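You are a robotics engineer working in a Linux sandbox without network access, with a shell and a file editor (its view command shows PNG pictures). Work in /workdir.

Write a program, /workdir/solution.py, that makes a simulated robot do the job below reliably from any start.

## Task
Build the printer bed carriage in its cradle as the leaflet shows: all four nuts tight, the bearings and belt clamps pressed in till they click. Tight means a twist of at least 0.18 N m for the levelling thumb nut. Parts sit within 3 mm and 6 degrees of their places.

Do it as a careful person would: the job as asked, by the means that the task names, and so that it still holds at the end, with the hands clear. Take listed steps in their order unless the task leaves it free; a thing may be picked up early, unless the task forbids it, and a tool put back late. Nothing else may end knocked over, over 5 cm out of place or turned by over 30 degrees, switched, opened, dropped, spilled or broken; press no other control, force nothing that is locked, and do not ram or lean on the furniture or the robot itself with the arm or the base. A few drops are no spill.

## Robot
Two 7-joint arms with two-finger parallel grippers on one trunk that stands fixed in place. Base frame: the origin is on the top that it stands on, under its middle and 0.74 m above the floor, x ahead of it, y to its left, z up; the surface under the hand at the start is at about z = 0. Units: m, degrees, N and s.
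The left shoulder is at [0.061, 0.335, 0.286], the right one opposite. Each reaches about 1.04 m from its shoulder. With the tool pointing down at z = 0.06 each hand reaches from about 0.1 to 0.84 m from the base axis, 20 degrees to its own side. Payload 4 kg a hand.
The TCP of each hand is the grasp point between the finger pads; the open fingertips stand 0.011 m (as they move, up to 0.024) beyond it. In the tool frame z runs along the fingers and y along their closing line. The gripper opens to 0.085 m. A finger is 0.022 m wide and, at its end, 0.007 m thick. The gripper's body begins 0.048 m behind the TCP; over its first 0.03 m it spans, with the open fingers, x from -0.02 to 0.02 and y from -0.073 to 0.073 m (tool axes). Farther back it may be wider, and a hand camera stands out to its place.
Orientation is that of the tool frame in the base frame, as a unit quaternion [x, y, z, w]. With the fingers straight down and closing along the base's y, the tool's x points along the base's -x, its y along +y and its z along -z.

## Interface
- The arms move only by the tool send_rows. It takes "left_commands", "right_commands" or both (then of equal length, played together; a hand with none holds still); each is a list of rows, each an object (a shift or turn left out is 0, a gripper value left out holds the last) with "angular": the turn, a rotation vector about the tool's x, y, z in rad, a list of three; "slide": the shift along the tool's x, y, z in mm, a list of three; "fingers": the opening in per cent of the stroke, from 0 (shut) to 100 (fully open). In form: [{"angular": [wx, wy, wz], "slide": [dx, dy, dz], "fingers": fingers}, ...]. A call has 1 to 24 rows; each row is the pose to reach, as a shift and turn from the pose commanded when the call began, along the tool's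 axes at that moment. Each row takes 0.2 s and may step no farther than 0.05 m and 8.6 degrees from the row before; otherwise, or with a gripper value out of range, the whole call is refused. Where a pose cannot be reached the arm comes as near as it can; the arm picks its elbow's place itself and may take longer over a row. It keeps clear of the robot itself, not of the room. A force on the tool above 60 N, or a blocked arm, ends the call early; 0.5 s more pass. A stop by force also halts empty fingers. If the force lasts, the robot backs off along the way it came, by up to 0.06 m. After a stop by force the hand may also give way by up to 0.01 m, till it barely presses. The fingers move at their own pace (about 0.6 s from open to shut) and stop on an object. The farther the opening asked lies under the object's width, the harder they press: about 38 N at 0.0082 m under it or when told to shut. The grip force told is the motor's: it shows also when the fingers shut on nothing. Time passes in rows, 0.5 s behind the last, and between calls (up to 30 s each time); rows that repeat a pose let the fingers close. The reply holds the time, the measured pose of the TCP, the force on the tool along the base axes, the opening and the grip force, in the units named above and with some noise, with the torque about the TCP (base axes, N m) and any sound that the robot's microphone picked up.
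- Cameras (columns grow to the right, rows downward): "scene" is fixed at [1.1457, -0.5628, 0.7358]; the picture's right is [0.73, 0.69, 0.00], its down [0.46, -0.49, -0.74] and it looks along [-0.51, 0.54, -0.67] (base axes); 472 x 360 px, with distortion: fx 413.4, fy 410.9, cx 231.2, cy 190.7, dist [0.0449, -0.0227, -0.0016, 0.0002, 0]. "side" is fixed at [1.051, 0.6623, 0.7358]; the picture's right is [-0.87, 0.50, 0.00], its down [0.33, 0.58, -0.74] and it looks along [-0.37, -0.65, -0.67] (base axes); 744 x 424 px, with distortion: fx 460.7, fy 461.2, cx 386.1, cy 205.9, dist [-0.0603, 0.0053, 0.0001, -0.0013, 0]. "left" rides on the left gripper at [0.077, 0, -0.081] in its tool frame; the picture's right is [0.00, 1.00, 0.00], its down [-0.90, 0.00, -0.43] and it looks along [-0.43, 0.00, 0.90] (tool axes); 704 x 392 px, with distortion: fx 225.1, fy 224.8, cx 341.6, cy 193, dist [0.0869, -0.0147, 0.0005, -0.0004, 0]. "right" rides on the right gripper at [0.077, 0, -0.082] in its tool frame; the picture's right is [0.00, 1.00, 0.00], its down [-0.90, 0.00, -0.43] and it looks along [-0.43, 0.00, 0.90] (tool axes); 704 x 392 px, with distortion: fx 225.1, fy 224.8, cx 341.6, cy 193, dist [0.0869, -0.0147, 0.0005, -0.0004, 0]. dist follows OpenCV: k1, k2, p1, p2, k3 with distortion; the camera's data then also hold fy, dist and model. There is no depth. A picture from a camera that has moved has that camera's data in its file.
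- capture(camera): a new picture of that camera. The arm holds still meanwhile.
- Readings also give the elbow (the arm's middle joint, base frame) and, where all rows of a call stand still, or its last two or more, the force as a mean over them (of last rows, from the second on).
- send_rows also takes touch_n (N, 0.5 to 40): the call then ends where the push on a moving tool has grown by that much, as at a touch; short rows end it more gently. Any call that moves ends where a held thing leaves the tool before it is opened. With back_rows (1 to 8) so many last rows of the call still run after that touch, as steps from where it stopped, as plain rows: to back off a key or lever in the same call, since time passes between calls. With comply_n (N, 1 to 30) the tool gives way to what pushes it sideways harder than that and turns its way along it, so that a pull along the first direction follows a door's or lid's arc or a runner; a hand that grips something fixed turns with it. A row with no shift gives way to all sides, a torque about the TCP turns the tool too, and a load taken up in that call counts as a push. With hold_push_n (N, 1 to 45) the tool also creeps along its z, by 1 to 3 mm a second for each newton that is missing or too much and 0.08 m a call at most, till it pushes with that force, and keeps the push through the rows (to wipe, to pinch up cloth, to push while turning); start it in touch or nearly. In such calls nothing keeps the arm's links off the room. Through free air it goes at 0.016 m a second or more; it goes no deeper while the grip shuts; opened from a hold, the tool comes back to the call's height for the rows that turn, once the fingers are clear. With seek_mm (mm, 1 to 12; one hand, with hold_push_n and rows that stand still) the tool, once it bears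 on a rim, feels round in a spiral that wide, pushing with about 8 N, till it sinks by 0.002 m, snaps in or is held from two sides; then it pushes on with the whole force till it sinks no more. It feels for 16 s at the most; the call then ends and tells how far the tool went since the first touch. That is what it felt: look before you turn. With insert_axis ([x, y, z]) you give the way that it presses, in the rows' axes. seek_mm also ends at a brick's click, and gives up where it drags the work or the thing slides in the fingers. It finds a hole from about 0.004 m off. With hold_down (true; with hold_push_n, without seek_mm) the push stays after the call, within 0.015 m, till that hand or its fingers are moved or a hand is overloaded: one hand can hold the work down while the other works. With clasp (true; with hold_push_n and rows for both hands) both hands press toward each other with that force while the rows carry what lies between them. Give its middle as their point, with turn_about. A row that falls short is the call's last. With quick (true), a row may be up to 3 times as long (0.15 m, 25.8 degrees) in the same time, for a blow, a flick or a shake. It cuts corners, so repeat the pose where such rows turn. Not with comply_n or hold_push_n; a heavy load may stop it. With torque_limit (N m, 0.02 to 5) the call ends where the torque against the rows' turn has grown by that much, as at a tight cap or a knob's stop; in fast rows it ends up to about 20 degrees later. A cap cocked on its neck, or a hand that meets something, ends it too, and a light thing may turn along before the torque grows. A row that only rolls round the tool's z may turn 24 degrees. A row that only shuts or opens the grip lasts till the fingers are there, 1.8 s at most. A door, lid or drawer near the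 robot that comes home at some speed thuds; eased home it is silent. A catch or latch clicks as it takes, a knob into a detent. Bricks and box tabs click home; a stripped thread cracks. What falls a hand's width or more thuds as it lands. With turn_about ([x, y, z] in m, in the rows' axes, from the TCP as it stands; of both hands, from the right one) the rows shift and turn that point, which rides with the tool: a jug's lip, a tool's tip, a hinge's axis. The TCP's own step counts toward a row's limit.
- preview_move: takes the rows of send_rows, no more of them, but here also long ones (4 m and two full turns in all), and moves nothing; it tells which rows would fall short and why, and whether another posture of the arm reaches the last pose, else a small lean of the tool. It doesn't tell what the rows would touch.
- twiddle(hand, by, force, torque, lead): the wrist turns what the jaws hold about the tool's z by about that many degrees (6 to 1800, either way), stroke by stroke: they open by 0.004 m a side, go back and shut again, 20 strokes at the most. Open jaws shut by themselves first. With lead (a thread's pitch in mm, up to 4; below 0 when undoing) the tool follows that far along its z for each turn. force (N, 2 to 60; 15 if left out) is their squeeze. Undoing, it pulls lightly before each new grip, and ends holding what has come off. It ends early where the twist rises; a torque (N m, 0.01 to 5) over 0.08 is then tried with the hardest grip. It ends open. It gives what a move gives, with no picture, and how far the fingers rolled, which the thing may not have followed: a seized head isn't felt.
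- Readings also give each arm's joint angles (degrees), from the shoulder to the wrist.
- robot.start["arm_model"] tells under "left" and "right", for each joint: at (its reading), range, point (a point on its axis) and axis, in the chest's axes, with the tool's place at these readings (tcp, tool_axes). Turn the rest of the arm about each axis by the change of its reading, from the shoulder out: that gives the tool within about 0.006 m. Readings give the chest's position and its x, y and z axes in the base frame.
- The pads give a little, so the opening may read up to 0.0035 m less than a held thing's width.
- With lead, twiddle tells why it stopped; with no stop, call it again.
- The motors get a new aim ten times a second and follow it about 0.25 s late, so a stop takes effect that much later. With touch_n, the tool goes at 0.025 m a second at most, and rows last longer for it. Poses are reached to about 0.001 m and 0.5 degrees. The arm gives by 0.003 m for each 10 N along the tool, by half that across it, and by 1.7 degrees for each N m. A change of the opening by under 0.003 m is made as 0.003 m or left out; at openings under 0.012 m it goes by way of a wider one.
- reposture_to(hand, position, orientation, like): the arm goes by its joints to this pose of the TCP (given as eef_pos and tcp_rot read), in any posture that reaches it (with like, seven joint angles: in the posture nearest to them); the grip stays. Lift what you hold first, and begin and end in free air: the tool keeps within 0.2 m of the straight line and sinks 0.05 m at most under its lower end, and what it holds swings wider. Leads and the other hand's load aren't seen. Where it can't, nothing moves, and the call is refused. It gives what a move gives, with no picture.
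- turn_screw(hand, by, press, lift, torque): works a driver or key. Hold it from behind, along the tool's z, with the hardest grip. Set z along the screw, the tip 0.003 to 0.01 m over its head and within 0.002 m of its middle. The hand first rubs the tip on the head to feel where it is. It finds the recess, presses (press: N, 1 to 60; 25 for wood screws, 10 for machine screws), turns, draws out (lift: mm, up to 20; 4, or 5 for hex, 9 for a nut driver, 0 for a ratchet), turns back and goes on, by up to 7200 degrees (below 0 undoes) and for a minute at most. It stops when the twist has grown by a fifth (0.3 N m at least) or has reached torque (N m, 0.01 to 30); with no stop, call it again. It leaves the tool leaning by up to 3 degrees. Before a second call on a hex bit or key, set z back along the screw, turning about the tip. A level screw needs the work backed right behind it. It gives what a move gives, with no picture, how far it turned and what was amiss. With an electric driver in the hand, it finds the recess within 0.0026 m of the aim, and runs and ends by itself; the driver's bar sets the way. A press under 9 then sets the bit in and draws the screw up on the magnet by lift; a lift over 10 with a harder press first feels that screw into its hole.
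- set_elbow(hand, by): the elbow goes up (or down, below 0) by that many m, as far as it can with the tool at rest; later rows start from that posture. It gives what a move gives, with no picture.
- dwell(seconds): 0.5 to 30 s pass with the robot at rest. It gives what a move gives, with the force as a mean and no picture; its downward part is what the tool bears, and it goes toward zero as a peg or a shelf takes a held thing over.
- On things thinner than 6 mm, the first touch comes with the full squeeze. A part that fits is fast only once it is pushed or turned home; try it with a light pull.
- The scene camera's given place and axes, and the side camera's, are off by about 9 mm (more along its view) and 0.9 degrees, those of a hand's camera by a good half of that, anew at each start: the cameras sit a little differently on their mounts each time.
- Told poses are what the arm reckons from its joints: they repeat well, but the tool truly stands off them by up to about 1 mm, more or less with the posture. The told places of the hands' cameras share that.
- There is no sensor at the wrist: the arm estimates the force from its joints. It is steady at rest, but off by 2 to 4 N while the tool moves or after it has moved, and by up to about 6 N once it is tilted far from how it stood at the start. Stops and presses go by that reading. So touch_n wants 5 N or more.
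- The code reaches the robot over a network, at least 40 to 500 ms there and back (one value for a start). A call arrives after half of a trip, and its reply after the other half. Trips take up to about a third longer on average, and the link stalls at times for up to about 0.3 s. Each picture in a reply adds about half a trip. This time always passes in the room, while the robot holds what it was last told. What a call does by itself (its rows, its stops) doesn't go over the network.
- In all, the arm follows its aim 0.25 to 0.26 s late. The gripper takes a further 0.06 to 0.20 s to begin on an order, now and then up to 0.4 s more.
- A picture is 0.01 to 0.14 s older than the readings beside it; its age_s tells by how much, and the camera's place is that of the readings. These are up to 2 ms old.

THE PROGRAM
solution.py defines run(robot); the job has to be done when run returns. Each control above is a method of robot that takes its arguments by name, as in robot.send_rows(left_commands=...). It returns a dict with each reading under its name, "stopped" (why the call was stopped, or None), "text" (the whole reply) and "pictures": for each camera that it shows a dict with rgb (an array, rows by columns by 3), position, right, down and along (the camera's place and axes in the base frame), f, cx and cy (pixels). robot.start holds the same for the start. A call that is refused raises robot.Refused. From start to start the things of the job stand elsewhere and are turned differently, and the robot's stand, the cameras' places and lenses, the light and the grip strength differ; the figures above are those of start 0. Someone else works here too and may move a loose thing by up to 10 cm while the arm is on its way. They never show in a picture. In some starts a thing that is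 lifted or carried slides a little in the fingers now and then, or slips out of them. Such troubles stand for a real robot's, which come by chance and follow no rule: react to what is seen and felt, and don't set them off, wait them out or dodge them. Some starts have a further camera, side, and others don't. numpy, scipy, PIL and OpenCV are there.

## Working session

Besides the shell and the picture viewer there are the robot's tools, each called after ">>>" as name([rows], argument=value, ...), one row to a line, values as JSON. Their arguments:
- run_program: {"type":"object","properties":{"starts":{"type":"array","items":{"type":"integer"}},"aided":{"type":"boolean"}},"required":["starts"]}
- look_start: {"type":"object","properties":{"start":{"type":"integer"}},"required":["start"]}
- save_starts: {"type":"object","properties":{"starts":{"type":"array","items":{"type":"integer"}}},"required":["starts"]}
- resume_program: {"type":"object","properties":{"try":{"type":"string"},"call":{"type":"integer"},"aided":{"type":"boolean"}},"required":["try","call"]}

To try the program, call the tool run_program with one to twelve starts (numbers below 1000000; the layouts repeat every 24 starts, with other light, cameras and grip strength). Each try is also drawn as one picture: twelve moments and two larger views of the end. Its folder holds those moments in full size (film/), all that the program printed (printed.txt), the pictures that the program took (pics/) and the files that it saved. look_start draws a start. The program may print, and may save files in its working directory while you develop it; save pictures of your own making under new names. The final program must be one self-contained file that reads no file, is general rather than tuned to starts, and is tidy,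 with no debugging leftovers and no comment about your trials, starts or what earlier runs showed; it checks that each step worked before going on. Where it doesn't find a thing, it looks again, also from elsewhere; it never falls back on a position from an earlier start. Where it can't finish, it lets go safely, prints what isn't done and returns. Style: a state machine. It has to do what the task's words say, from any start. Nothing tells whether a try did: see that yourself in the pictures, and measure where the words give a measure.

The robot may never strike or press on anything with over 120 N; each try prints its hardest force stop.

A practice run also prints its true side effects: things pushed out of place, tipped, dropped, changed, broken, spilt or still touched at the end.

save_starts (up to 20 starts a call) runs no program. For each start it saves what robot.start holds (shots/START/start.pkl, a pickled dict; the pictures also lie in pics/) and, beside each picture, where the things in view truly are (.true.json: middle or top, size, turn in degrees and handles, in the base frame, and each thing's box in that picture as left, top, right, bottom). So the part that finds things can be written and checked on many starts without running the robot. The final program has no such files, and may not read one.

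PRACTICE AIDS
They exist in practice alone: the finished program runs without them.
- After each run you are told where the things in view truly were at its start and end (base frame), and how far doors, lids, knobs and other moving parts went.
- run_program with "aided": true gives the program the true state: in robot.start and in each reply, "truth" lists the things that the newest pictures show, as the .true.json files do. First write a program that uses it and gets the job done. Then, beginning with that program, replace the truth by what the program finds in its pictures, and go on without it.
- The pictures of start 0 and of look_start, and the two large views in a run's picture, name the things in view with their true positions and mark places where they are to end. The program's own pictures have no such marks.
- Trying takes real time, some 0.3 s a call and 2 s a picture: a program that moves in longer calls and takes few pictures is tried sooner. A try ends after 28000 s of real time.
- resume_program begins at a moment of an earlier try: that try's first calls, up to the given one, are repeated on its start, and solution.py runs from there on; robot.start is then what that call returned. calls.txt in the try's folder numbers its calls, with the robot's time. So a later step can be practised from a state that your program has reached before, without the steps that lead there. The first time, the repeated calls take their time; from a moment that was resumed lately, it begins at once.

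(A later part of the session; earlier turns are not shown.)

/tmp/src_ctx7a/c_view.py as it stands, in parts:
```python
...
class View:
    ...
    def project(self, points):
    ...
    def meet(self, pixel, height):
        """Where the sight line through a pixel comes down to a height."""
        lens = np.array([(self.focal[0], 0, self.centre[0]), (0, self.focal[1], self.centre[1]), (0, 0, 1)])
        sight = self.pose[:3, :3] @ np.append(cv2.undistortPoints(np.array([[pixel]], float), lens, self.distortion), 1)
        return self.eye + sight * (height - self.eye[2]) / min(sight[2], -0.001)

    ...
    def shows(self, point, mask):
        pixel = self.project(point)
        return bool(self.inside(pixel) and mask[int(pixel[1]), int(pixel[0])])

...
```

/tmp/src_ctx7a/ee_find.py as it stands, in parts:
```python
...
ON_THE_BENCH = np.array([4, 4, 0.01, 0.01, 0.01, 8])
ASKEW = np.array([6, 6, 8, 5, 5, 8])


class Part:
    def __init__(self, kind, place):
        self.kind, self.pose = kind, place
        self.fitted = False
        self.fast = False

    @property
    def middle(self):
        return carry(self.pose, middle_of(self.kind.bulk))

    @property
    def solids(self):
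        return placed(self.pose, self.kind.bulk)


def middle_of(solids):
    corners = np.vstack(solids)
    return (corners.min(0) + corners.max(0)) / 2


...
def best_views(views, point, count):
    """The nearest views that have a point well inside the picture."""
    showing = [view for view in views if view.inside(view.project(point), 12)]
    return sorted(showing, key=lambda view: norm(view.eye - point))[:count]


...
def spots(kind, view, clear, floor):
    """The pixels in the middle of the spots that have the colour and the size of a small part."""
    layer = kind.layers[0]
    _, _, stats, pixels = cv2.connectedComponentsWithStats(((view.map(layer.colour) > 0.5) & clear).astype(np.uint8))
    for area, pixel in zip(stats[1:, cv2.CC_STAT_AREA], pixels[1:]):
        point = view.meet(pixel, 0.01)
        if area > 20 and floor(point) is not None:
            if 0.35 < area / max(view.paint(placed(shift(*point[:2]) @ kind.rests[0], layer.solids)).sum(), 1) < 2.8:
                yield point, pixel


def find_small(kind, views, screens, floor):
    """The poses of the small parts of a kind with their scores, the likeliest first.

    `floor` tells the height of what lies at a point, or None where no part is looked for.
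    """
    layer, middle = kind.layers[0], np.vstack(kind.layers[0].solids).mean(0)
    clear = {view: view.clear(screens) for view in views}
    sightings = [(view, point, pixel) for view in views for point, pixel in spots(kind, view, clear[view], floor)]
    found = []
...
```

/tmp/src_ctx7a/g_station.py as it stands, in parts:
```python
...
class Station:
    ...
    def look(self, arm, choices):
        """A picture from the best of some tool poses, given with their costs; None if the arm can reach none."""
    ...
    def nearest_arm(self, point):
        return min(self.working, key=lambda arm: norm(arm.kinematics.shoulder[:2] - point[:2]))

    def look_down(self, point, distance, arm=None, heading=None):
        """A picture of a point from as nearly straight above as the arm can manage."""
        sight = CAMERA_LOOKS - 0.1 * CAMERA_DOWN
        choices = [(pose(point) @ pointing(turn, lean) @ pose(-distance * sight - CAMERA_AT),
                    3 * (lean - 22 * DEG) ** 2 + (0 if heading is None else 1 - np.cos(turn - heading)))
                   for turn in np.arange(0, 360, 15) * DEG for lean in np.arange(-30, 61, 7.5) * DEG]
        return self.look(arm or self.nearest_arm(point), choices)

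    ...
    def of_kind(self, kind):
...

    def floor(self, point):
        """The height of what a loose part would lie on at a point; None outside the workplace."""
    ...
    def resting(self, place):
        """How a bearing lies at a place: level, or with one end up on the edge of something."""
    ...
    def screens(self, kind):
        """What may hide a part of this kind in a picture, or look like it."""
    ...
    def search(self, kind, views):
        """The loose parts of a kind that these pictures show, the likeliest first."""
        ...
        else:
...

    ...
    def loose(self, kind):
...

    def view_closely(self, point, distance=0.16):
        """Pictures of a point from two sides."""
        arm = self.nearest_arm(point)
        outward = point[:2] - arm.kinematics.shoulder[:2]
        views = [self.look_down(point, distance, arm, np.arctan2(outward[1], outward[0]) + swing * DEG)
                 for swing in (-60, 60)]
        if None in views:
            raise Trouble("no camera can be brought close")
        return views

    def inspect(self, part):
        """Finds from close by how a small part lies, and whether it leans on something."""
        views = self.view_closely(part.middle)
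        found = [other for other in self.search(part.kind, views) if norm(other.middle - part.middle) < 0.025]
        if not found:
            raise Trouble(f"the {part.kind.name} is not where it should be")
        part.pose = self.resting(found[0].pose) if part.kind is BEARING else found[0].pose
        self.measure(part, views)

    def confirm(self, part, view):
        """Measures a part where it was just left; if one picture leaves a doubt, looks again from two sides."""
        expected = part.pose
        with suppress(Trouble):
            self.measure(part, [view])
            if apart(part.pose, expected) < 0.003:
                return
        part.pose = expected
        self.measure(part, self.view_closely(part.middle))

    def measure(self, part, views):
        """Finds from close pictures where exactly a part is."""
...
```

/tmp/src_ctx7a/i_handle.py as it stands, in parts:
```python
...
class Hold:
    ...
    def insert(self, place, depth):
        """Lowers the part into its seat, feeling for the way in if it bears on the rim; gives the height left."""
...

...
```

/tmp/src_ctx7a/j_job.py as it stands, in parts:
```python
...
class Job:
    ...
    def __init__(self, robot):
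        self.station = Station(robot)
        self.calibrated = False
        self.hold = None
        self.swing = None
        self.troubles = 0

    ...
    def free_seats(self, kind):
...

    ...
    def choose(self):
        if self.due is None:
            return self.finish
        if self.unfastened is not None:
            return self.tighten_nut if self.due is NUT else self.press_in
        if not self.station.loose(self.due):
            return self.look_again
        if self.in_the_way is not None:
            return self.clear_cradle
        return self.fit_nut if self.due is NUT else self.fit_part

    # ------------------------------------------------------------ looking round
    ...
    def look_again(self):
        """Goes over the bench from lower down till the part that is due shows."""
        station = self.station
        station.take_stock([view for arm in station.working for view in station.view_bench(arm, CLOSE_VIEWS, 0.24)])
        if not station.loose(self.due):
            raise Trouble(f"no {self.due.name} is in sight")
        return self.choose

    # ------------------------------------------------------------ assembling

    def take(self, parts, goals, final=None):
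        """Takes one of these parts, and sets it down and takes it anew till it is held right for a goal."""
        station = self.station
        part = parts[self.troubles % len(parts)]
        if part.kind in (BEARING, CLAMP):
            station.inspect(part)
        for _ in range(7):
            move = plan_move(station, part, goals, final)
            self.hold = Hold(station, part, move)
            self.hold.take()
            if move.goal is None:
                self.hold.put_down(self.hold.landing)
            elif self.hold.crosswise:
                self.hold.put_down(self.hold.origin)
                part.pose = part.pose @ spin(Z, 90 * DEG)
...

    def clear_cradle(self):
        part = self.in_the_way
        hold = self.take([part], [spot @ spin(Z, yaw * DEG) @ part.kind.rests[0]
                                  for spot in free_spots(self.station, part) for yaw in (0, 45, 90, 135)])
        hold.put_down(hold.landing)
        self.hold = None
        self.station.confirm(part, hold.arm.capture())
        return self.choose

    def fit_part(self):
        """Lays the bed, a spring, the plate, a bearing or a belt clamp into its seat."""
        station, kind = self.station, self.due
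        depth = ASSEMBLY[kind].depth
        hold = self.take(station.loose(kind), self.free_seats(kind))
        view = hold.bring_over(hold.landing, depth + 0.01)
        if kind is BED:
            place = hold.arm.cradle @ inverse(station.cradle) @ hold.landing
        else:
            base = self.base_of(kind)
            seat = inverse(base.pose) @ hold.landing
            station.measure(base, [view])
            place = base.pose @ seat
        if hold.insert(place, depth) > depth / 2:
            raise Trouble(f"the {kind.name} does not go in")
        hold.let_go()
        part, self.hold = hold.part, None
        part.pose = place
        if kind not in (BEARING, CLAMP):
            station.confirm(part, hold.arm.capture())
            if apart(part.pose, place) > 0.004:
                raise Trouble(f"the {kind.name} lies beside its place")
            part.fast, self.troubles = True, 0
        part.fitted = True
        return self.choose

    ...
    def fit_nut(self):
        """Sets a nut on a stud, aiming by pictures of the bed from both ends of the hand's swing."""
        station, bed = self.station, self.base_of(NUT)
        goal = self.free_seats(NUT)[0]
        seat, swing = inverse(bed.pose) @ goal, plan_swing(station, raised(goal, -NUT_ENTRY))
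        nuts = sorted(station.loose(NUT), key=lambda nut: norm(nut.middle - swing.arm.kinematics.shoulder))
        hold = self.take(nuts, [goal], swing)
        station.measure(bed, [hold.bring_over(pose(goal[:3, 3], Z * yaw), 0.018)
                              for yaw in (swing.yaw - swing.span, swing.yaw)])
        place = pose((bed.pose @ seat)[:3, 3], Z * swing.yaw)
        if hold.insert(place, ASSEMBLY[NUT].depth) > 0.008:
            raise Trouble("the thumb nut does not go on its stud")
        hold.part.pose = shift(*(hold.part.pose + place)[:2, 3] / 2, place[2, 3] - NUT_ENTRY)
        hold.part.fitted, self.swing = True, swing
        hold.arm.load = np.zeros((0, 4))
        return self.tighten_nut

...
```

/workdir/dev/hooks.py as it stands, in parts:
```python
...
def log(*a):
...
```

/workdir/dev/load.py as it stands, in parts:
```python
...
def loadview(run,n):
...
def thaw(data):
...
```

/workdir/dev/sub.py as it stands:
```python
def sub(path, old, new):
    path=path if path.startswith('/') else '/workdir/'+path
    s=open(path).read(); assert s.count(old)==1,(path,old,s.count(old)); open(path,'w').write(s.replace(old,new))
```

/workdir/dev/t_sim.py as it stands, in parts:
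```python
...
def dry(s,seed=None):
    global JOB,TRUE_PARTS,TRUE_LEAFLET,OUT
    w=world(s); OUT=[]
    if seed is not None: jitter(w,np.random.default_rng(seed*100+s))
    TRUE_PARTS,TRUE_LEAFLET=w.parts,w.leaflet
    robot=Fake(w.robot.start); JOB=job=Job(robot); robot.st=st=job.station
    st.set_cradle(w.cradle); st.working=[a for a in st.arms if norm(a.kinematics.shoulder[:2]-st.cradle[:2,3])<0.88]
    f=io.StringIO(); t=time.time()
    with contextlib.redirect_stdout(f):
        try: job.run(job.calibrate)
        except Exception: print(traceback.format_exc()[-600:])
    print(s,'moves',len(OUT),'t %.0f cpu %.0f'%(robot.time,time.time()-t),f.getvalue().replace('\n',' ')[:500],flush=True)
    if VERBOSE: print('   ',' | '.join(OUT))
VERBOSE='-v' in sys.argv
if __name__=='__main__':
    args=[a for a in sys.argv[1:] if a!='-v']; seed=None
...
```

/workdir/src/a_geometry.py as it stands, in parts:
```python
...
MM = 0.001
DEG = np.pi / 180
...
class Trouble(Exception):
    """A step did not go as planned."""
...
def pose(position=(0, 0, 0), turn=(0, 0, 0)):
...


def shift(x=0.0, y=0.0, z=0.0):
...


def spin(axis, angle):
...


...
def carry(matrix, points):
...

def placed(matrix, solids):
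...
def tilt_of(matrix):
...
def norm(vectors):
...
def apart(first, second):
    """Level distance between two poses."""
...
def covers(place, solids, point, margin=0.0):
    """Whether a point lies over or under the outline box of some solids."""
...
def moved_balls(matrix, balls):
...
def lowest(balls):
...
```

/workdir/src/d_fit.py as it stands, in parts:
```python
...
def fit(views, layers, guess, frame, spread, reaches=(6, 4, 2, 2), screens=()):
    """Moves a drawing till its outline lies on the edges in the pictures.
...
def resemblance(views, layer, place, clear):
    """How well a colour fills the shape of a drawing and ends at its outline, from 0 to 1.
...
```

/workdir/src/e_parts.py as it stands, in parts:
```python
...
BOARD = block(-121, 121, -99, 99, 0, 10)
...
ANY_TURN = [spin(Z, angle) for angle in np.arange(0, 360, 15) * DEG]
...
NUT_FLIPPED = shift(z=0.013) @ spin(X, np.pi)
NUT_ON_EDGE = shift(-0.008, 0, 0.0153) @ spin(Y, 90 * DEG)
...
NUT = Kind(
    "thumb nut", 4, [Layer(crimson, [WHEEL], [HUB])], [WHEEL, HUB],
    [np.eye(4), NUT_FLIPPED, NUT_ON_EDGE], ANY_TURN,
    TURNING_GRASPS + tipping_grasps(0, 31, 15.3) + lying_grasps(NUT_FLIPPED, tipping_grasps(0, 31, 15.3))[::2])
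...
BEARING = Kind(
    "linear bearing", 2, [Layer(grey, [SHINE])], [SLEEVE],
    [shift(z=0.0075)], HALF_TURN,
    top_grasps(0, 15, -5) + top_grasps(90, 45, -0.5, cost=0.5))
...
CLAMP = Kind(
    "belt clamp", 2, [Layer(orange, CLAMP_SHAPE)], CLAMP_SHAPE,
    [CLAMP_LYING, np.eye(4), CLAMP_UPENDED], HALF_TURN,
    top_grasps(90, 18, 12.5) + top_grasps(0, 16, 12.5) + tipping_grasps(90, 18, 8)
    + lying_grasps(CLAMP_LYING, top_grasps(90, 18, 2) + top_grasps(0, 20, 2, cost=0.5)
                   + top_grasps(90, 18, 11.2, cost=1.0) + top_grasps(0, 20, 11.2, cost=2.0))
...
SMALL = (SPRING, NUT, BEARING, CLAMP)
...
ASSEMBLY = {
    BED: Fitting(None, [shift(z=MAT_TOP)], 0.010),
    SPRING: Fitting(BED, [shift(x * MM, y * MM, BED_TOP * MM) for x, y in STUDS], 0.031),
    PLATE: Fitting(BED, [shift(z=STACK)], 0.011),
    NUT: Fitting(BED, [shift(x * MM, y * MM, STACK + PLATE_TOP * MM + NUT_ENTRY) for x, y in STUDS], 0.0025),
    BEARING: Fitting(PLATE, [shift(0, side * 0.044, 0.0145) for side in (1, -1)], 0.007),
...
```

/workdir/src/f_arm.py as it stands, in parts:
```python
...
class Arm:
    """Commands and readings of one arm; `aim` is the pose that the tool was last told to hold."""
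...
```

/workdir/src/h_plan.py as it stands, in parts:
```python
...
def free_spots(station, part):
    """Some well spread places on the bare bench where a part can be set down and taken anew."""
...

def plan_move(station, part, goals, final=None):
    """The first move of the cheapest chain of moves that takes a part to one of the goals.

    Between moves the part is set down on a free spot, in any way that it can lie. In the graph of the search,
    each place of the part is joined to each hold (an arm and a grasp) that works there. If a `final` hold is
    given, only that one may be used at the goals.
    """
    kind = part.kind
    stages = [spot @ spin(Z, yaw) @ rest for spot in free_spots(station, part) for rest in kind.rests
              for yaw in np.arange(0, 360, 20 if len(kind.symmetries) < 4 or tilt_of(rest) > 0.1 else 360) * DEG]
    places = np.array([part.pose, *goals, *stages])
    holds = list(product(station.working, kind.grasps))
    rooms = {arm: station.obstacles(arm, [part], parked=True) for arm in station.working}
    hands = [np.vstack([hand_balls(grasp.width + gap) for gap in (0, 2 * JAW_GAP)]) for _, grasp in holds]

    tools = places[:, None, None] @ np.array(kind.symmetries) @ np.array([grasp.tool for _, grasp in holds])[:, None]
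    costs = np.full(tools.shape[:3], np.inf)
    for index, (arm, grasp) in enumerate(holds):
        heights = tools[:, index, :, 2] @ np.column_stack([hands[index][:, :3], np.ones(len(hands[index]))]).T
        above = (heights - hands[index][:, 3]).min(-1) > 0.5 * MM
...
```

```bash
cd /workdir/dev && python3 - <<'E'
from sub import sub
s=open('/workdir/src/ee_find.py').read()
a=s.index('def find_small(')
s=s[:a]+'''def centre_of(kind):
    """The middle of what shows of a small part."""
    return np.vstack(kind.layers[0].solids).mean(0)


def best_fit(kind, views, guesses, spread, screens, clear):
    """Fits the likeliest of some guesses at the pose of a small part, and gives the best."""
    layer = kind.layers[0]
    guesses = sorted(Find(resemblance(views[:2], layer, guess, clear), index, guess)
                     for index, guess in enumerate(guesses))
    return None


def find_small(kind, views, screens, floor):
    """The small parts of a kind that lie level, the likeliest first.

    `floor` tells the height of what lies at a point, or None where no part is looked for.
    """
    middle = centre_of(kind)
    clear = {view: view.clear(screens) for view in views}
    sightings = [(view, point, pixel) for view in views for point, pixel in spots(kind, view, clear[view], floor)]
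    found = []
    for view, point, pixel in sorted(sightings, key=lambda sighting: norm(sighting[0].eye - sighting[1])):
        if any(score > 0.75 and norm((carry(place, middle) - point)[:2]) < 0.016 for score, place in found):
            continue
        near = [view, *best_views([other for other in views if other is not view and other.shows(point, clear[other])],
                                  point, 2)]
        guesses = []
        for rest, turn in product(kind.rests, ANY_TURN):
            turned = shift(z=floor(point)) @ turn @ rest
            centre = carry(turned, middle)
            guesses.append(pose(view.meet(pixel, centre[2]) - centre) @ turned)
        found.append(best_fit(kind, near, guesses, ON_THE_BENCH, screens, clear))
    distinct = []
    for find in best_first(found):
        if find.score > 0.45 and all(norm(carry(find.pose - other.pose, middle)) > 0.014 for other in distinct):
            distinct.append(find)
    return distinct


def find_leaning(kind, views, screens, floor, point):
    """A small part near a point that may lie any way and at any height, going by two close views."""
    clear = {view: view.clear(screens) for view in views}
    lines = []
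    for view in views:
        pixels = [pixel for _, pixel in spots(kind, view, clear[view], floor)] or [view.project(point)]
        pixel = pixels[norm(pixels - view.project(point)).argmin()]
        lines.append(view.meet(pixel, np.arange(0, 0.07, MM)[:, None]))
    crossing = np.mean(lines, 0)[norm(lines[0] - lines[1]).argmin()]
    turns = [turn @ spin(Y, pitch * DEG) @ rest for rest in kind.rests for turn in ANY_TURN[::2]
             for pitch in (-40, -20, 0, 20, 40)]
    return best_fit(kind, views, [pose(crossing - carry(turn, centre_of(kind))) @ turn for turn in turns],
                    LEANING, screens, clear)
'''
s=s.replace('''    guesses = sorted(Find(resemblance(views[:2], layer, guess, clear), index, guess)
                     for index, guess in enumerate(guesses))
    return None
''','''    guesses = best_first(Find(resemblance(views[:2], layer, guess, clear), guess) for guess in guesses)
    if guesses[0].score < 0.3:
        return guesses[0]
    fits = [fit(views, kind.layers, guess, pose(carry(guess, centre_of(kind))), spread, (4, 3, 2), screens).pose
            for _, guess in guesses[:6]]
    return best_first(Find(resemblance(views, layer, place, clear), place) for place in fits)[0]
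''')
s=s.replace('''def centre_of(kind):''','''def best_first(finds):
    return sorted(finds, key=lambda find: -find.score)


def centre_of(kind):''')
s=s.replace('''ASKEW = np.array([6, 6, 8, 5, 5, 8])
''','''ASKEW = np.array([6, 6, 8, 5, 5, 8])
LEANING = np.array([4, 4, 4, 12, 12, 12])
Find = namedtuple("Find", "score pose")
''')
s=s.replace('if 0.35 < area','if 0.3 < area')
s=s.replace('''        return placed(self.pose, self.kind.bulk)
''','''        return placed(self.pose, self.kind.bulk)

    @property
    def level(self):
        return any(self.pose[2, :3] @ rest[2, :3] > np.cos(4 * DEG) for rest in self.kind.rests)
''')
open('/workdir/src/ee_find.py','w').write(s)
sub('src/g_station.py','''        views = self.view_closely(part.middle)
        found = [other for other in self.search(part.kind, views) if norm(other.middle - part.middle) < 0.025]
        if not found:
            raise Trouble(f"the {part.kind.name} is not where it should be")
        part.pose = self.resting(found[0].pose) if part.kind is BEARING else found[0].pose
        self.measure(part, views)
''','''        kind, views = part.kind, self.view_closely(part.middle)
        finds = [find._replace(pose=self.resting(find.pose)) if kind is BEARING else find
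                 for find in find_small(kind, views, self.screens(kind), self.floor)]
        leaning = find_leaning(kind, views, self.screens(kind), self.floor, part.middle)
        finds = [find for find in best_first([*finds, leaning._replace(score=leaning.score - 0.08)])
                 if find.score > 0.45 and norm(carry(find.pose, centre_of(kind)) - part.middle) < 0.03]
        if not finds:
            raise Trouble(f"the {kind.name} is not where it should be")
        part.pose = finds[0].pose
        self.measure(part, views)
''')
sub('src/j_job.py','''    @property
    def in_the_way(self):
        return next((part for part in self.station.parts if not part.fitted and part.kind in SMALL
                     and covers(self.station.cradle, [BOARD], part.middle, 0.005)), None)

''','''    def in_the_way(self, part):
        return part.kind in SMALL and not part.fitted and covers(self.station.cradle, [BOARD], part.middle, 0.005)

''')
sub('src/j_job.py','''        if self.in_the_way is not None:
            return self.clear_cradle
        return self.fit_nut if self.due is NUT else self.fit_part
''','''        seat = self.free_seats(self.due)[0]
        parts = ([part for part in self.station.parts if self.in_the_way(part)]
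                 or sorted(self.station.loose(self.due), key=lambda part: apart(part.pose, seat)))
        self.part = parts[self.troubles % len(parts)]
        return self.inspect_part if self.part.kind in SMALL else self.fit_part
''')
sub('src/j_job.py','''        self.hold = None
        self.swing = None
''','''        self.part = self.hold = self.swing = None
''')
sub('src/j_job.py','''    # ------------------------------------------------------------ assembling

    def take(self, parts, goals, final=None):
        """Takes one of these parts, and sets it down and takes it anew till it is held right for a goal."""
        station = self.station
        part = parts[self.troubles % len(parts)]
        if part.kind in (BEARING, CLAMP):
            station.inspect(part)
''','''    def inspect_part(self):
        self.station.inspect(self.part)
        if self.in_the_way(self.part) or not self.part.level:
            return self.set_aside
        if self.part.kind is not self.due:
            return self.choose
        return self.fit_nut if self.due is NUT else self.fit_part

    # ------------------------------------------------------------ assembling

    def take(self, goals, final=None):
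        """Takes the chosen part, and sets it down and takes it anew till it is held right for a goal."""
        station, part = self.station, self.part
''')
sub('src/j_job.py','''    def clear_cradle(self):
        part = self.in_the_way
        hold = self.take([part], [spot @ spin(Z, yaw * DEG) @ part.kind.rests[0]
                                  for spot in free_spots(self.station, part) for yaw in (0, 45, 90, 135)])
''','''    def set_aside(self):
        """Lays a part that is on the cradle, or that leans on something, on the bare bench."""
        part = self.part
        hold = self.take(stages(self.station, part))
''')
sub('src/j_job.py','hold = self.take(station.loose(kind), self.free_seats(kind))','hold = self.take(self.free_seats(kind))')
sub('src/j_job.py','''        nuts = sorted(station.loose(NUT), key=lambda nut: norm(nut.middle - swing.arm.kinematics.shoulder))
        hold = self.take(nuts, [goal], swing)
''','''        hold = self.take([goal], swing)
''')
sub('src/j_job.py','''        if hold.insert(place, ASSEMBLY[NUT].depth) > 0.008:
''','''        if not -0.0015 < hold.insert(place, ASSEMBLY[NUT].depth) < 0.008:
''')
sub('src/h_plan.py','''def plan_move(station''','''def stages(station, part):
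    """The ways in which a part can be set down on the bare bench."""
    kind = part.kind
    return [spot @ spin(Z, yaw) @ rest for spot in free_spots(station, part) for rest in kind.rests
            for yaw in np.arange(0, 360, 360 if len(kind.symmetries) > 4 and abs(rest[2, 2]) > 0.9 else 20) * DEG]


def plan_move(station''')
sub('src/h_plan.py','''    stages = [spot @ spin(Z, yaw) @ rest for spot in free_spots(station, part) for rest in kind.rests
              for yaw in np.arange(0, 360, 20 if len(kind.symmetries) < 4 or tilt_of(rest) > 0.1 else 360) * DEG]
    places = np.array([part.pose, *goals, *stages])
''','''    places = np.array([part.pose, *goals, *stages(station, part)])
''')
E
cat > t_insp.py <<'E'
from load import *
import collections
def pairs(run):
    L=open(f'/workdir/runs/{run}/log.txt').read().split('\n'); cur=[]
    for l in L:
        if ' STATE ' in l: cur=[]
        m=re.search(r'\] view (\d+) ',l)
        if m: cur.append(int(m.group(1)))
        if (' measure ' in l or 'TROUBLE the' in l) and len(cur)==2:
            k=[k for k in SMALL if k.name in l]
            if k: yield k[0],[loadview(run,n) for n in cur]
            cur=[0]*5
def terr(kind,pl,t):
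    e=(carry(pl,middle_of(kind.bulk))-t['centre'])*1e3
    return 'err %s tilt %.0f/%d'%(np.round(e,1),tilt_of(pl)/DEG,t['tilt'])
if __name__=='__main__':
  R=collections.defaultdict(list)
  for run in sys.argv[1:]:
    for kind,vs in pairs(run):
        st=thaw(vs[-1].state); mid=np.mean([v.meet(v.centre-[0,22],0.01) for v in vs],0)
        if not st.loose(kind): continue
        part=min(st.loose(kind),key=lambda p:norm(p.middle-mid))
        if norm(part.middle-mid)>0.05: continue
        t=min([t for t in vs[-1].truth if kind.name in t['name']],key=lambda t:norm(np.array(t['centre'])[:2]-mid[:2]),default=None)
        if t is None: continue
        t0=time.time()
        f=[x for x in find_small(kind,vs,st.screens(kind),st.floor) if norm(carry(x.pose,centre_of(kind))-part.middle)<0.03]
        le=find_leaning(kind,vs,st.screens(kind),st.floor,part.middle)
        s=f[0].score if f else 0
        R[kind.name].append((round(s,2),round(le.score-s,2)))
        if le.score-s>0.04 or s<0.55: print(run,vs[0].number,kind.name,t['centre'],'level %.2f'%s,f and terr(kind,f[0].pose,t),'| lean %.2f'%le.score,terr(kind,le.pose,t),'%.1fs'%(time.time()-t0))
  for k in R: a=np.array(R[k]); print(k,len(a),'level',np.percentile(a[:,0],[0,10,50,100]),'gain',np.percentile(a[:,1],[0,50,90,100]))
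E
(python3 t_insp.py $(cd ../runs; ls -d 023*) > /tmp/a.txt 2>&1 & python3 t_insp.py $(cd ../runs; ls -d 026* 025* 020*) > /tmp/b.txt 2>&1; wait); cat /tmp/a.txt /tmp/b.txt | cut -c1-200
```

```text
023_start11 61 linear bearing [0.697, 0.283, 0.008] level 0.00 [] | lean 0.48 err [-18.9 -13.3  48.8] tilt 48/121 0.6s
023_start13 79 belt clamp [0.557, 0.018, 0.008] level 0.68 err [ 0.7 -0.4  0. ] tilt 90/90 | lean 0.73 err [ 1.8 -2.  -5.2] tilt 92/90 1.3s
023_start13 87 belt clamp [0.573, -0.104, 0.008] level 0.72 err [-0.4  0.7  0. ] tilt 90/90 | lean 0.76 err [-0.8  0.8  3.7] tilt 93/90 0.9s
023_start14 88 belt clamp [0.532, 0.262, 0.008] level 0.82 err [-0.1 -0.3  0. ] tilt 90/90 | lean 0.86 err [-0.2 -0.1  3.3] tilt 88/90 0.9s
023_start14 96 belt clamp [0.413, 0.294, 0.008] level 0.82 err [-0.5 -0.4  0. ] tilt 90/90 | lean 0.87 err [-0.2 -0.3  2.1] tilt 93/90 0.6s
023_start9 75 belt clamp [0.712, 0.26, 0.008] level 0.83 err [-1. -0. -0.] tilt 90/90 | lean 0.88 err [-0.5 -0.6 -1.4] tilt 98/90 0.9s
023_start9 98 belt clamp [0.663, 0.211, 0.008] level 0.80 err [-1.1 -0.1 -0. ] tilt 90/90 | lean 0.85 err [-0.5 -0.3  1.3] tilt 94/90 0.8s
linear bearing 26 level [0.   0.81 0.86 0.92] gain [-0.04  0.    0.01  0.48]
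belt clamp 25 level [0.68  0.794 0.86  0.93 ] gain [-0.02  0.02  0.05  0.05]
020_start2 55 linear bearing [0.432, 0.201, 0.008] level 0.00 [] | lean 0.02 err [ 37.1 -21.4  58.4] tilt 20/12 0.6s
020_start4 82 linear bearing [0.554, -0.01, 0.008] level 0.87 err [-0.5 -0.2 -0.5] tilt 0/0 | lean 0.91 err [ 0.3  0.7 -3.6] tilt 7/0 0.6s
020_start6 15 linear bearing [0.679, 0.035, 0.018] level 0.84 err [-0.2 -0.1 -0.5] tilt 0/0 | lean 0.90 err [ 0.1  1.8 20.3] tilt 27/0 0.6s
020_start6 22 linear bearing [0.679, 0.035, 0.018] level 0.85 err [-0.4  0.  -0.5] tilt 0/0 | lean 0.91 err [ 0.3  1.9 20.7] tilt 28/0 0.6s
020_start6 29 linear bearing [0.688, 0.03, 0.018] level 0.84 err [-0.1  0.3 -0.5] tilt 0/79 | lean 0.91 err [ 0.3  2.1 19.1] tilt 26/79 0.5s
020_start6 36 linear bearing [0.688, 0.03, 0.018] level 0.84 err [-0.1  0.5 -0.5] tilt 0/79 | lean 0.91 err [-1.2 -1.  21.1] tilt 28/79 0.5s
020_start6 43 linear bearing [0.679, 0.035, 0.018] level 0.84 err [-0.4 -0.1 -0.5] tilt 0/0 | lean 0.90 err [-1.1 -0.8 19.4] tilt 32/0 0.6s
020_start6 50 linear bearing [0.679, 0.035, 0.018] level 0.85 err [-0.6 -0.1 -0.5] tilt 0/0 | lean 0.91 err [ 0.1  1.6 21. ] tilt 28/0 0.6s
020_start6 57 linear bearing [0.668, 0.04, 0.018] level 0.84 err [-0.5  0.3 -0.5] tilt 0/90 | lean 0.90 err [-1.7 -1.1 21.4] tilt 29/90 0.6s
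026_start27 89 linear bearing [0.687, -0.126, 0.021] level 0.00 [] | lean 0.00 err [ 3.  -1.4 -6.1] tilt 40/150 0.1s
026_start27 96 linear bearing [0.687, -0.126, 0.021] level 0.00 [] | lean 0.00 err [ 1.  -3.2 -5.1] tilt 40/150 0.1s
026_start27 103 linear bearing [0.687, -0.126, 0.021] level 0.00 [] | lean 0.00 err [ 3.3 -2.5 -6.1] tilt 40/150 0.1s
026_start27 110 linear bearing [0.687, -0.126, 0.021] level 0.00 [] | lean 0.00 err [ 3.4 -3.2 -5.1] tilt 40/150 0.1s
026_start27 117 linear bearing [0.687, -0.126, 0.021] level 0.00 [] | lean 0.00 err [ 3.2 -2.5 -6.1] tilt 40/150 0.1s
026_start27 124 linear bearing [0.687, -0.126, 0.021] level 0.00 [] | lean 0.00 err [ 3.3 -2.7 -6.1] tilt 40/150 0.1s
026_start27 131 linear bearing [0.687, -0.126, 0.021] level 0.00 [] | lean 0.00 err [ 3.7 -3.  -6.1] tilt 40/150 0.1s
026_start27 138 linear bearing [0.687, -0.126, 0.021] level 0.00 [] | lean 0.00 err [ 3.5 -2.7 -6.1] tilt 40/150 0.1s
linear bearing 60 level [0.   0.   0.85 0.93] gain [-0.05  0.    0.06  0.07]
belt clamp 8 level [0.86  0.86  0.895 0.91 ] gain [-0.01   0.005  0.013  0.02 ]
thumb nut 23 level [0.83 0.83 0.89 0.91] gain [-0.09 -0.02  0.01  0.02]
```

```bash
cd /workdir/dev && python3 - <<'E'
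from sub import sub
s=open('/workdir/src/g_station.py').read()
a=s.index('    def view_closely('); b=s.index('    def confirm(')
s=s[:a]+'''    def view_closely(self, point, slant=0.0):
        """Pictures of a point from two sides."""
        arm = self.nearest_arm(point)
        outward = point[:2] - arm.kinematics.shoulder[:2]
        views = [self.look_down(point, 0.16, arm, np.arctan2(outward[1], outward[0]) + swing * DEG, slant)
                 for swing in (-60, 60)]
        if None in views:
            raise Trouble("no camera can be brought close")
        return views

    def inspect(self, part):
        """Finds from close by how a small part lies, and whether it leans on something."""
        kind, point, screens = part.kind, part.middle, self.screens(part.kind)
        views = self.view_closely(point)
        best = next((find for find in find_small(kind, views, screens, self.floor)
                     if norm(carry(find.pose, centre_of(kind)) - point) < 0.03), Find(0.0, part.pose))
        if kind is BEARING:
            best = best._replace(pose=self.resting(best.pose))
        elif best.score < 0.78:
            views = self.view_closely(point, 30 * DEG) + views
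            level = best_fit(kind, views, [best.pose], ON_THE_BENCH, screens)
            leaning = find_leaning(kind, views, screens, self.floor, point)
            best = leaning if leaning.score > level.score + 0.08 else level
        if best.score < 0.45:
            raise Trouble(f"the {kind.name} is not where it should be")
        part.pose = best.pose
        self.measure(part, views)

'''+s[b:]
open('/workdir/src/g_station.py','w').write(s)
sub('src/g_station.py','''    def look_down(self, point, distance, arm=None, heading=None):
        """A picture of a point from as nearly straight above as the arm can manage."""
''','''    def look_down(self, point, distance, arm, heading, slant=0.0):
        """A picture of a point from straight above or at a slant, as nearly as the arm can manage."""
''')
sub('src/g_station.py','''3 * (lean - 22 * DEG) ** 2 + (0 if heading is None else 1 - np.cos(turn - heading)))''','''3 * (lean + slant - 22 * DEG) ** 2 + 1 - np.cos(turn - heading))''')
sub('src/g_station.py','self.look(arm or self.nearest_arm(point), choices)','self.look(arm, choices)')
sub('src/ee_find.py','''def best_fit(kind, views, guesses, spread, screens, clear):
    """Fits the likeliest of some guesses at the pose of a small part, and gives the best."""
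    layer = kind.layers[0]
''','''def best_fit(kind, views, guesses, spread, screens):
    """Fits the likeliest of some guesses at the pose of a small part, and gives the best."""
    layer, clear = kind.layers[0], {view: view.clear(screens) for view in views}
''')
sub('src/ee_find.py','ON_THE_BENCH, screens, clear))','ON_THE_BENCH, screens))')
sub('src/ee_find.py','''    """A small part near a point that may lie any way and at any height, going by two close views."""
    clear = {view: view.clear(screens) for view in views}
    lines = []
    for view in views:
        pixels = [pixel for _, pixel in spots(kind, view, clear[view], floor)] or [view.project(point)]
''','''    """A small part near a point that may lie any way and at any height, going by close views from several sides."""
    lines = []
    for view in views:
        pixels = [pixel for _, pixel in spots(kind, view, view.clear(screens), floor)] or [view.project(point)]
''')
sub('src/ee_find.py','norm(lines[0] - lines[1]).argmin()]','np.var(lines, 0).sum(1).argmin()]')
sub('src/ee_find.py','LEANING, screens, clear)','LEANING, screens)')
sub('dev/t_sim.py','''    self.view_closely(part.middle)
''','''    self.view_closely(part.middle)
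    if SLANT: self.view_closely(part.middle,30*DEG)
''')
sub('dev/t_sim.py','''VERBOSE='-v' in sys.argv
''','''VERBOSE='-v' in sys.argv; SLANT=bool(os.environ.get('SLANT'))
''')
sub('dev/t_sim.py','''    TRUE_PARTS,TRUE_LEAFLET=w.parts,w.leaflet
''','''    TRUE_PARTS,TRUE_LEAFLET=w.parts,w.leaflet
    if os.environ.get('FLIP'):
        a,b=w.of_kind(NUT)[:2]; a.pose=a.pose@NUT_FLIPPED; b.pose=b.pose@NUT_ON_EDGE
''')
sub('dev/t_sim.py','''VERBOSE=''','''_route=Arm.route
def _r(self,target,obstacles):
    p=_route(self,target,obstacles)
    if len(self.load): PEAK.append((max(lowest(moved_balls(q,self.load)) for q in p),JOB.hold.part.kind.name))
    return p
Arm.route=_r; PEAK=[]
VERBOSE=''')
sub('dev/t_sim.py','''    if VERBOSE: print('   ',' | '.join(OUT))''','''    if VERBOSE: print('   ',' | '.join(OUT)); print('    peaks',' '.join('%s%.0f'%(k.split()[-1][:2],h*1e3) for h,k in PEAK)); PEAK.clear()''')
E
time ./all.sh; grep peaks /tmp/s1.txt | head -12
```

```text
0 moves 7 t 419 cpu 7 Trouble: the thumb nut does not go on its stud. ate)          ~~~~~~~^^^^^^^^^^^^^^^   File "<string>", line 1632, in run   File "<string>", line 18

1 moves 8 t 459 cpu 8 Trouble: the thumb nut does not go on its stud. ate)          ~~~~~~~^^^^^^^^^^^^^^^   File "<string>", line 1632, in run   File "<string>", line 18

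2 moves 8 t 470 cpu 7 Trouble: the thumb nut does not go on its stud. ate)          ~~~~~~~^^^^^^^^^^^^^^^   File "<string>", line 1632, in run   File "<string>", line 18

3 moves 8 t 449 cpu 8 Trouble: the thumb nut does not go on its stud. ate)          ~~~~~~~^^^^^^^^^^^^^^^   File "<string>", line 1632, in run   File "<string>", line 18

4 moves 7 t 434 cpu 7 Trouble: the thumb nut does not go on its stud. ate)          ~~~~~~~^^^^^^^^^^^^^^^   File "<string>", line 1632, in run   File "<string>", line 18

5 moves 8 t 451 cpu 7 Trouble: the thumb nut does not go on its stud. ate)          ~~~~~~~^^^^^^^^^^^^^^^   File "<string>", line 1632, in run   File "<string>", line 18

6 moves 9 t 518 cpu 8 Trouble: the thumb nut does not go on its stud. ate)          ~~~~~~~^^^^^^^^^^^^^^^   File "<string>", line 1632, in run   File "<string>", line 18

7 moves 9 t 412 cpu 5 Trouble: the thumb nut does not go on its stud. ate)          ~~~~~~~^^^^^^^^^^^^^^^   File "<string>", line 1632, in run   File "<string>", line 18

8 moves 7 t 424 cpu 7 Trouble: the thumb nut does not go on its stud. ate)          ~~~~~~~^^^^^^^^^^^^^^^   File "<string>", line 1632, in run   File "<string>", line 18

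9 moves 8 t 454 cpu 7 Trouble: the thumb nut does not go on its stud. ate)          ~~~~~~~^^^^^^^^^^^^^^^   File "<string>", line 1632, in run   File "<string>", line 18

10 moves 8 t 446 cpu 7 Trouble: the thumb nut does not go on its stud. ate)          ~~~~~~~^^^^^^^^^^^^^^^   File "<string>", line 1632, in run   File "<string>", line 1

11 moves 7 t 422 cpu 8 Trouble: the thumb nut does not go on its stud. ate)          ~~~~~~~^^^^^^^^^^^^^^^   File "<string>", line 1632, in run   File "<string>", line 1

12 moves 8 t 486 cpu 8 Trouble: the thumb nut does not go on its stud. ate)          ~~~~~~~^^^^^^^^^^^^^^^   File "<string>", line 1632, in run   File "<string>", line 1

13 moves 7 t 401 cpu 7 Trouble: the thumb nut does not go on its stud. ate)          ~~~~~~~^^^^^^^^^^^^^^^   File "<string>", line 1632, in run   File "<string>", line 1

14 moves 7 t 418 cpu 7 Trouble: the thumb nut does not go on its stud. ate)          ~~~~~~~^^^^^^^^^^^^^^^   File "<string>", line 1632, in run   File "<string>", line 1

15 moves 8 t 457 cpu 7 Trouble: the thumb nut does not go on its stud. ate)          ~~~~~~~^^^^^^^^^^^^^^^   File "<string>", line 1632, in run   File "<string>", line 1

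16 moves 7 t 394 cpu 6 Trouble: the thumb nut does not go on its stud. ate)          ~~~~~~~^^^^^^^^^^^^^^^   File "<string>", line 1632, in run   File "<string>", line 1

17 moves 7 t 430 cpu 7 Trouble: the thumb nut does not go on its stud. ate)          ~~~~~~~^^^^^^^^^^^^^^^   File "<string>", line 1632, in run   File "<string>", line 1

18 moves 7 t 447 cpu 6 Trouble: the thumb nut does not go on its stud. ate)          ~~~~~~~^^^^^^^^^^^^^^^   File "<string>", line 1632, in run   File "<string>", line 1

19 moves 8 t 465 cpu 7 Trouble: the thumb nut does not go on its stud. ate)          ~~~~~~~^^^^^^^^^^^^^^^   File "<string>", line 1632, in run   File "<string>", line 1

20 moves 7 t 424 cpu 7 Trouble: the thumb nut does not go on its stud. ate)          ~~~~~~~^^^^^^^^^^^^^^^   File "<string>", line 1632, in run   File "<string>", line 1

21 moves 8 t 489 cpu 7 Trouble: the thumb nut does not go on its stud. ate)          ~~~~~~~^^^^^^^^^^^^^^^   File "<string>", line 1632, in run   File "<string>", line 1

22 moves 7 t 415 cpu 6 Trouble: the thumb nut does not go on its stud. ate)          ~~~~~~~^^^^^^^^^^^^^^^   File "<string>", line 1632, in run   File "<string>", line 1

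23 moves 7 t 416 cpu 6 Trouble: the thumb nut does not go on its stud. ate)          ~~~~~~~^^^^^^^^^^^^^^^   File "<string>", line 1632, in run   File "<string>", line 1

    peaks be38 sp62 sp62 sp62 sp54 pl64 nu68 nu60
    peaks be38 be38 sp62 sp62 sp54 sp61 pl64 nu65 nu60
    peaks be38 sp62 sp62 sp54 sp54 pl65 nu70 nu61 nu60
    peaks be38 sp62 sp66 sp54 sp54 pl62 nu62 nu66 nu60
    peaks be38 sp62 sp62 sp54 sp62 pl63 nu68 nu60
    peaks be38 be38 sp62 sp62 sp62 sp63 pl63 nu71 nu60
    peaks be38 be38 sp62 sp62 sp62 sp54 pl63 nu70 nu59 nu60
    peaks be54 be38 sp62 sp54 sp62 sp54 pl63 nu62 nu60 nu60
    peaks be38 sp54 sp62 sp54 sp54 pl64 nu65 nu60
    peaks be30 be38 sp62 sp62 sp54 sp54 pl64 nu64 nu60
    peaks be70 be38 sp62 sp62 sp62 sp54 pl65 nu65 nu60
    peaks be38 sp54 sp62 sp62 sp55 pl64 nu85 nu60
real	1m27.377s
user	2m46.293s
sys	0m1.796s
```

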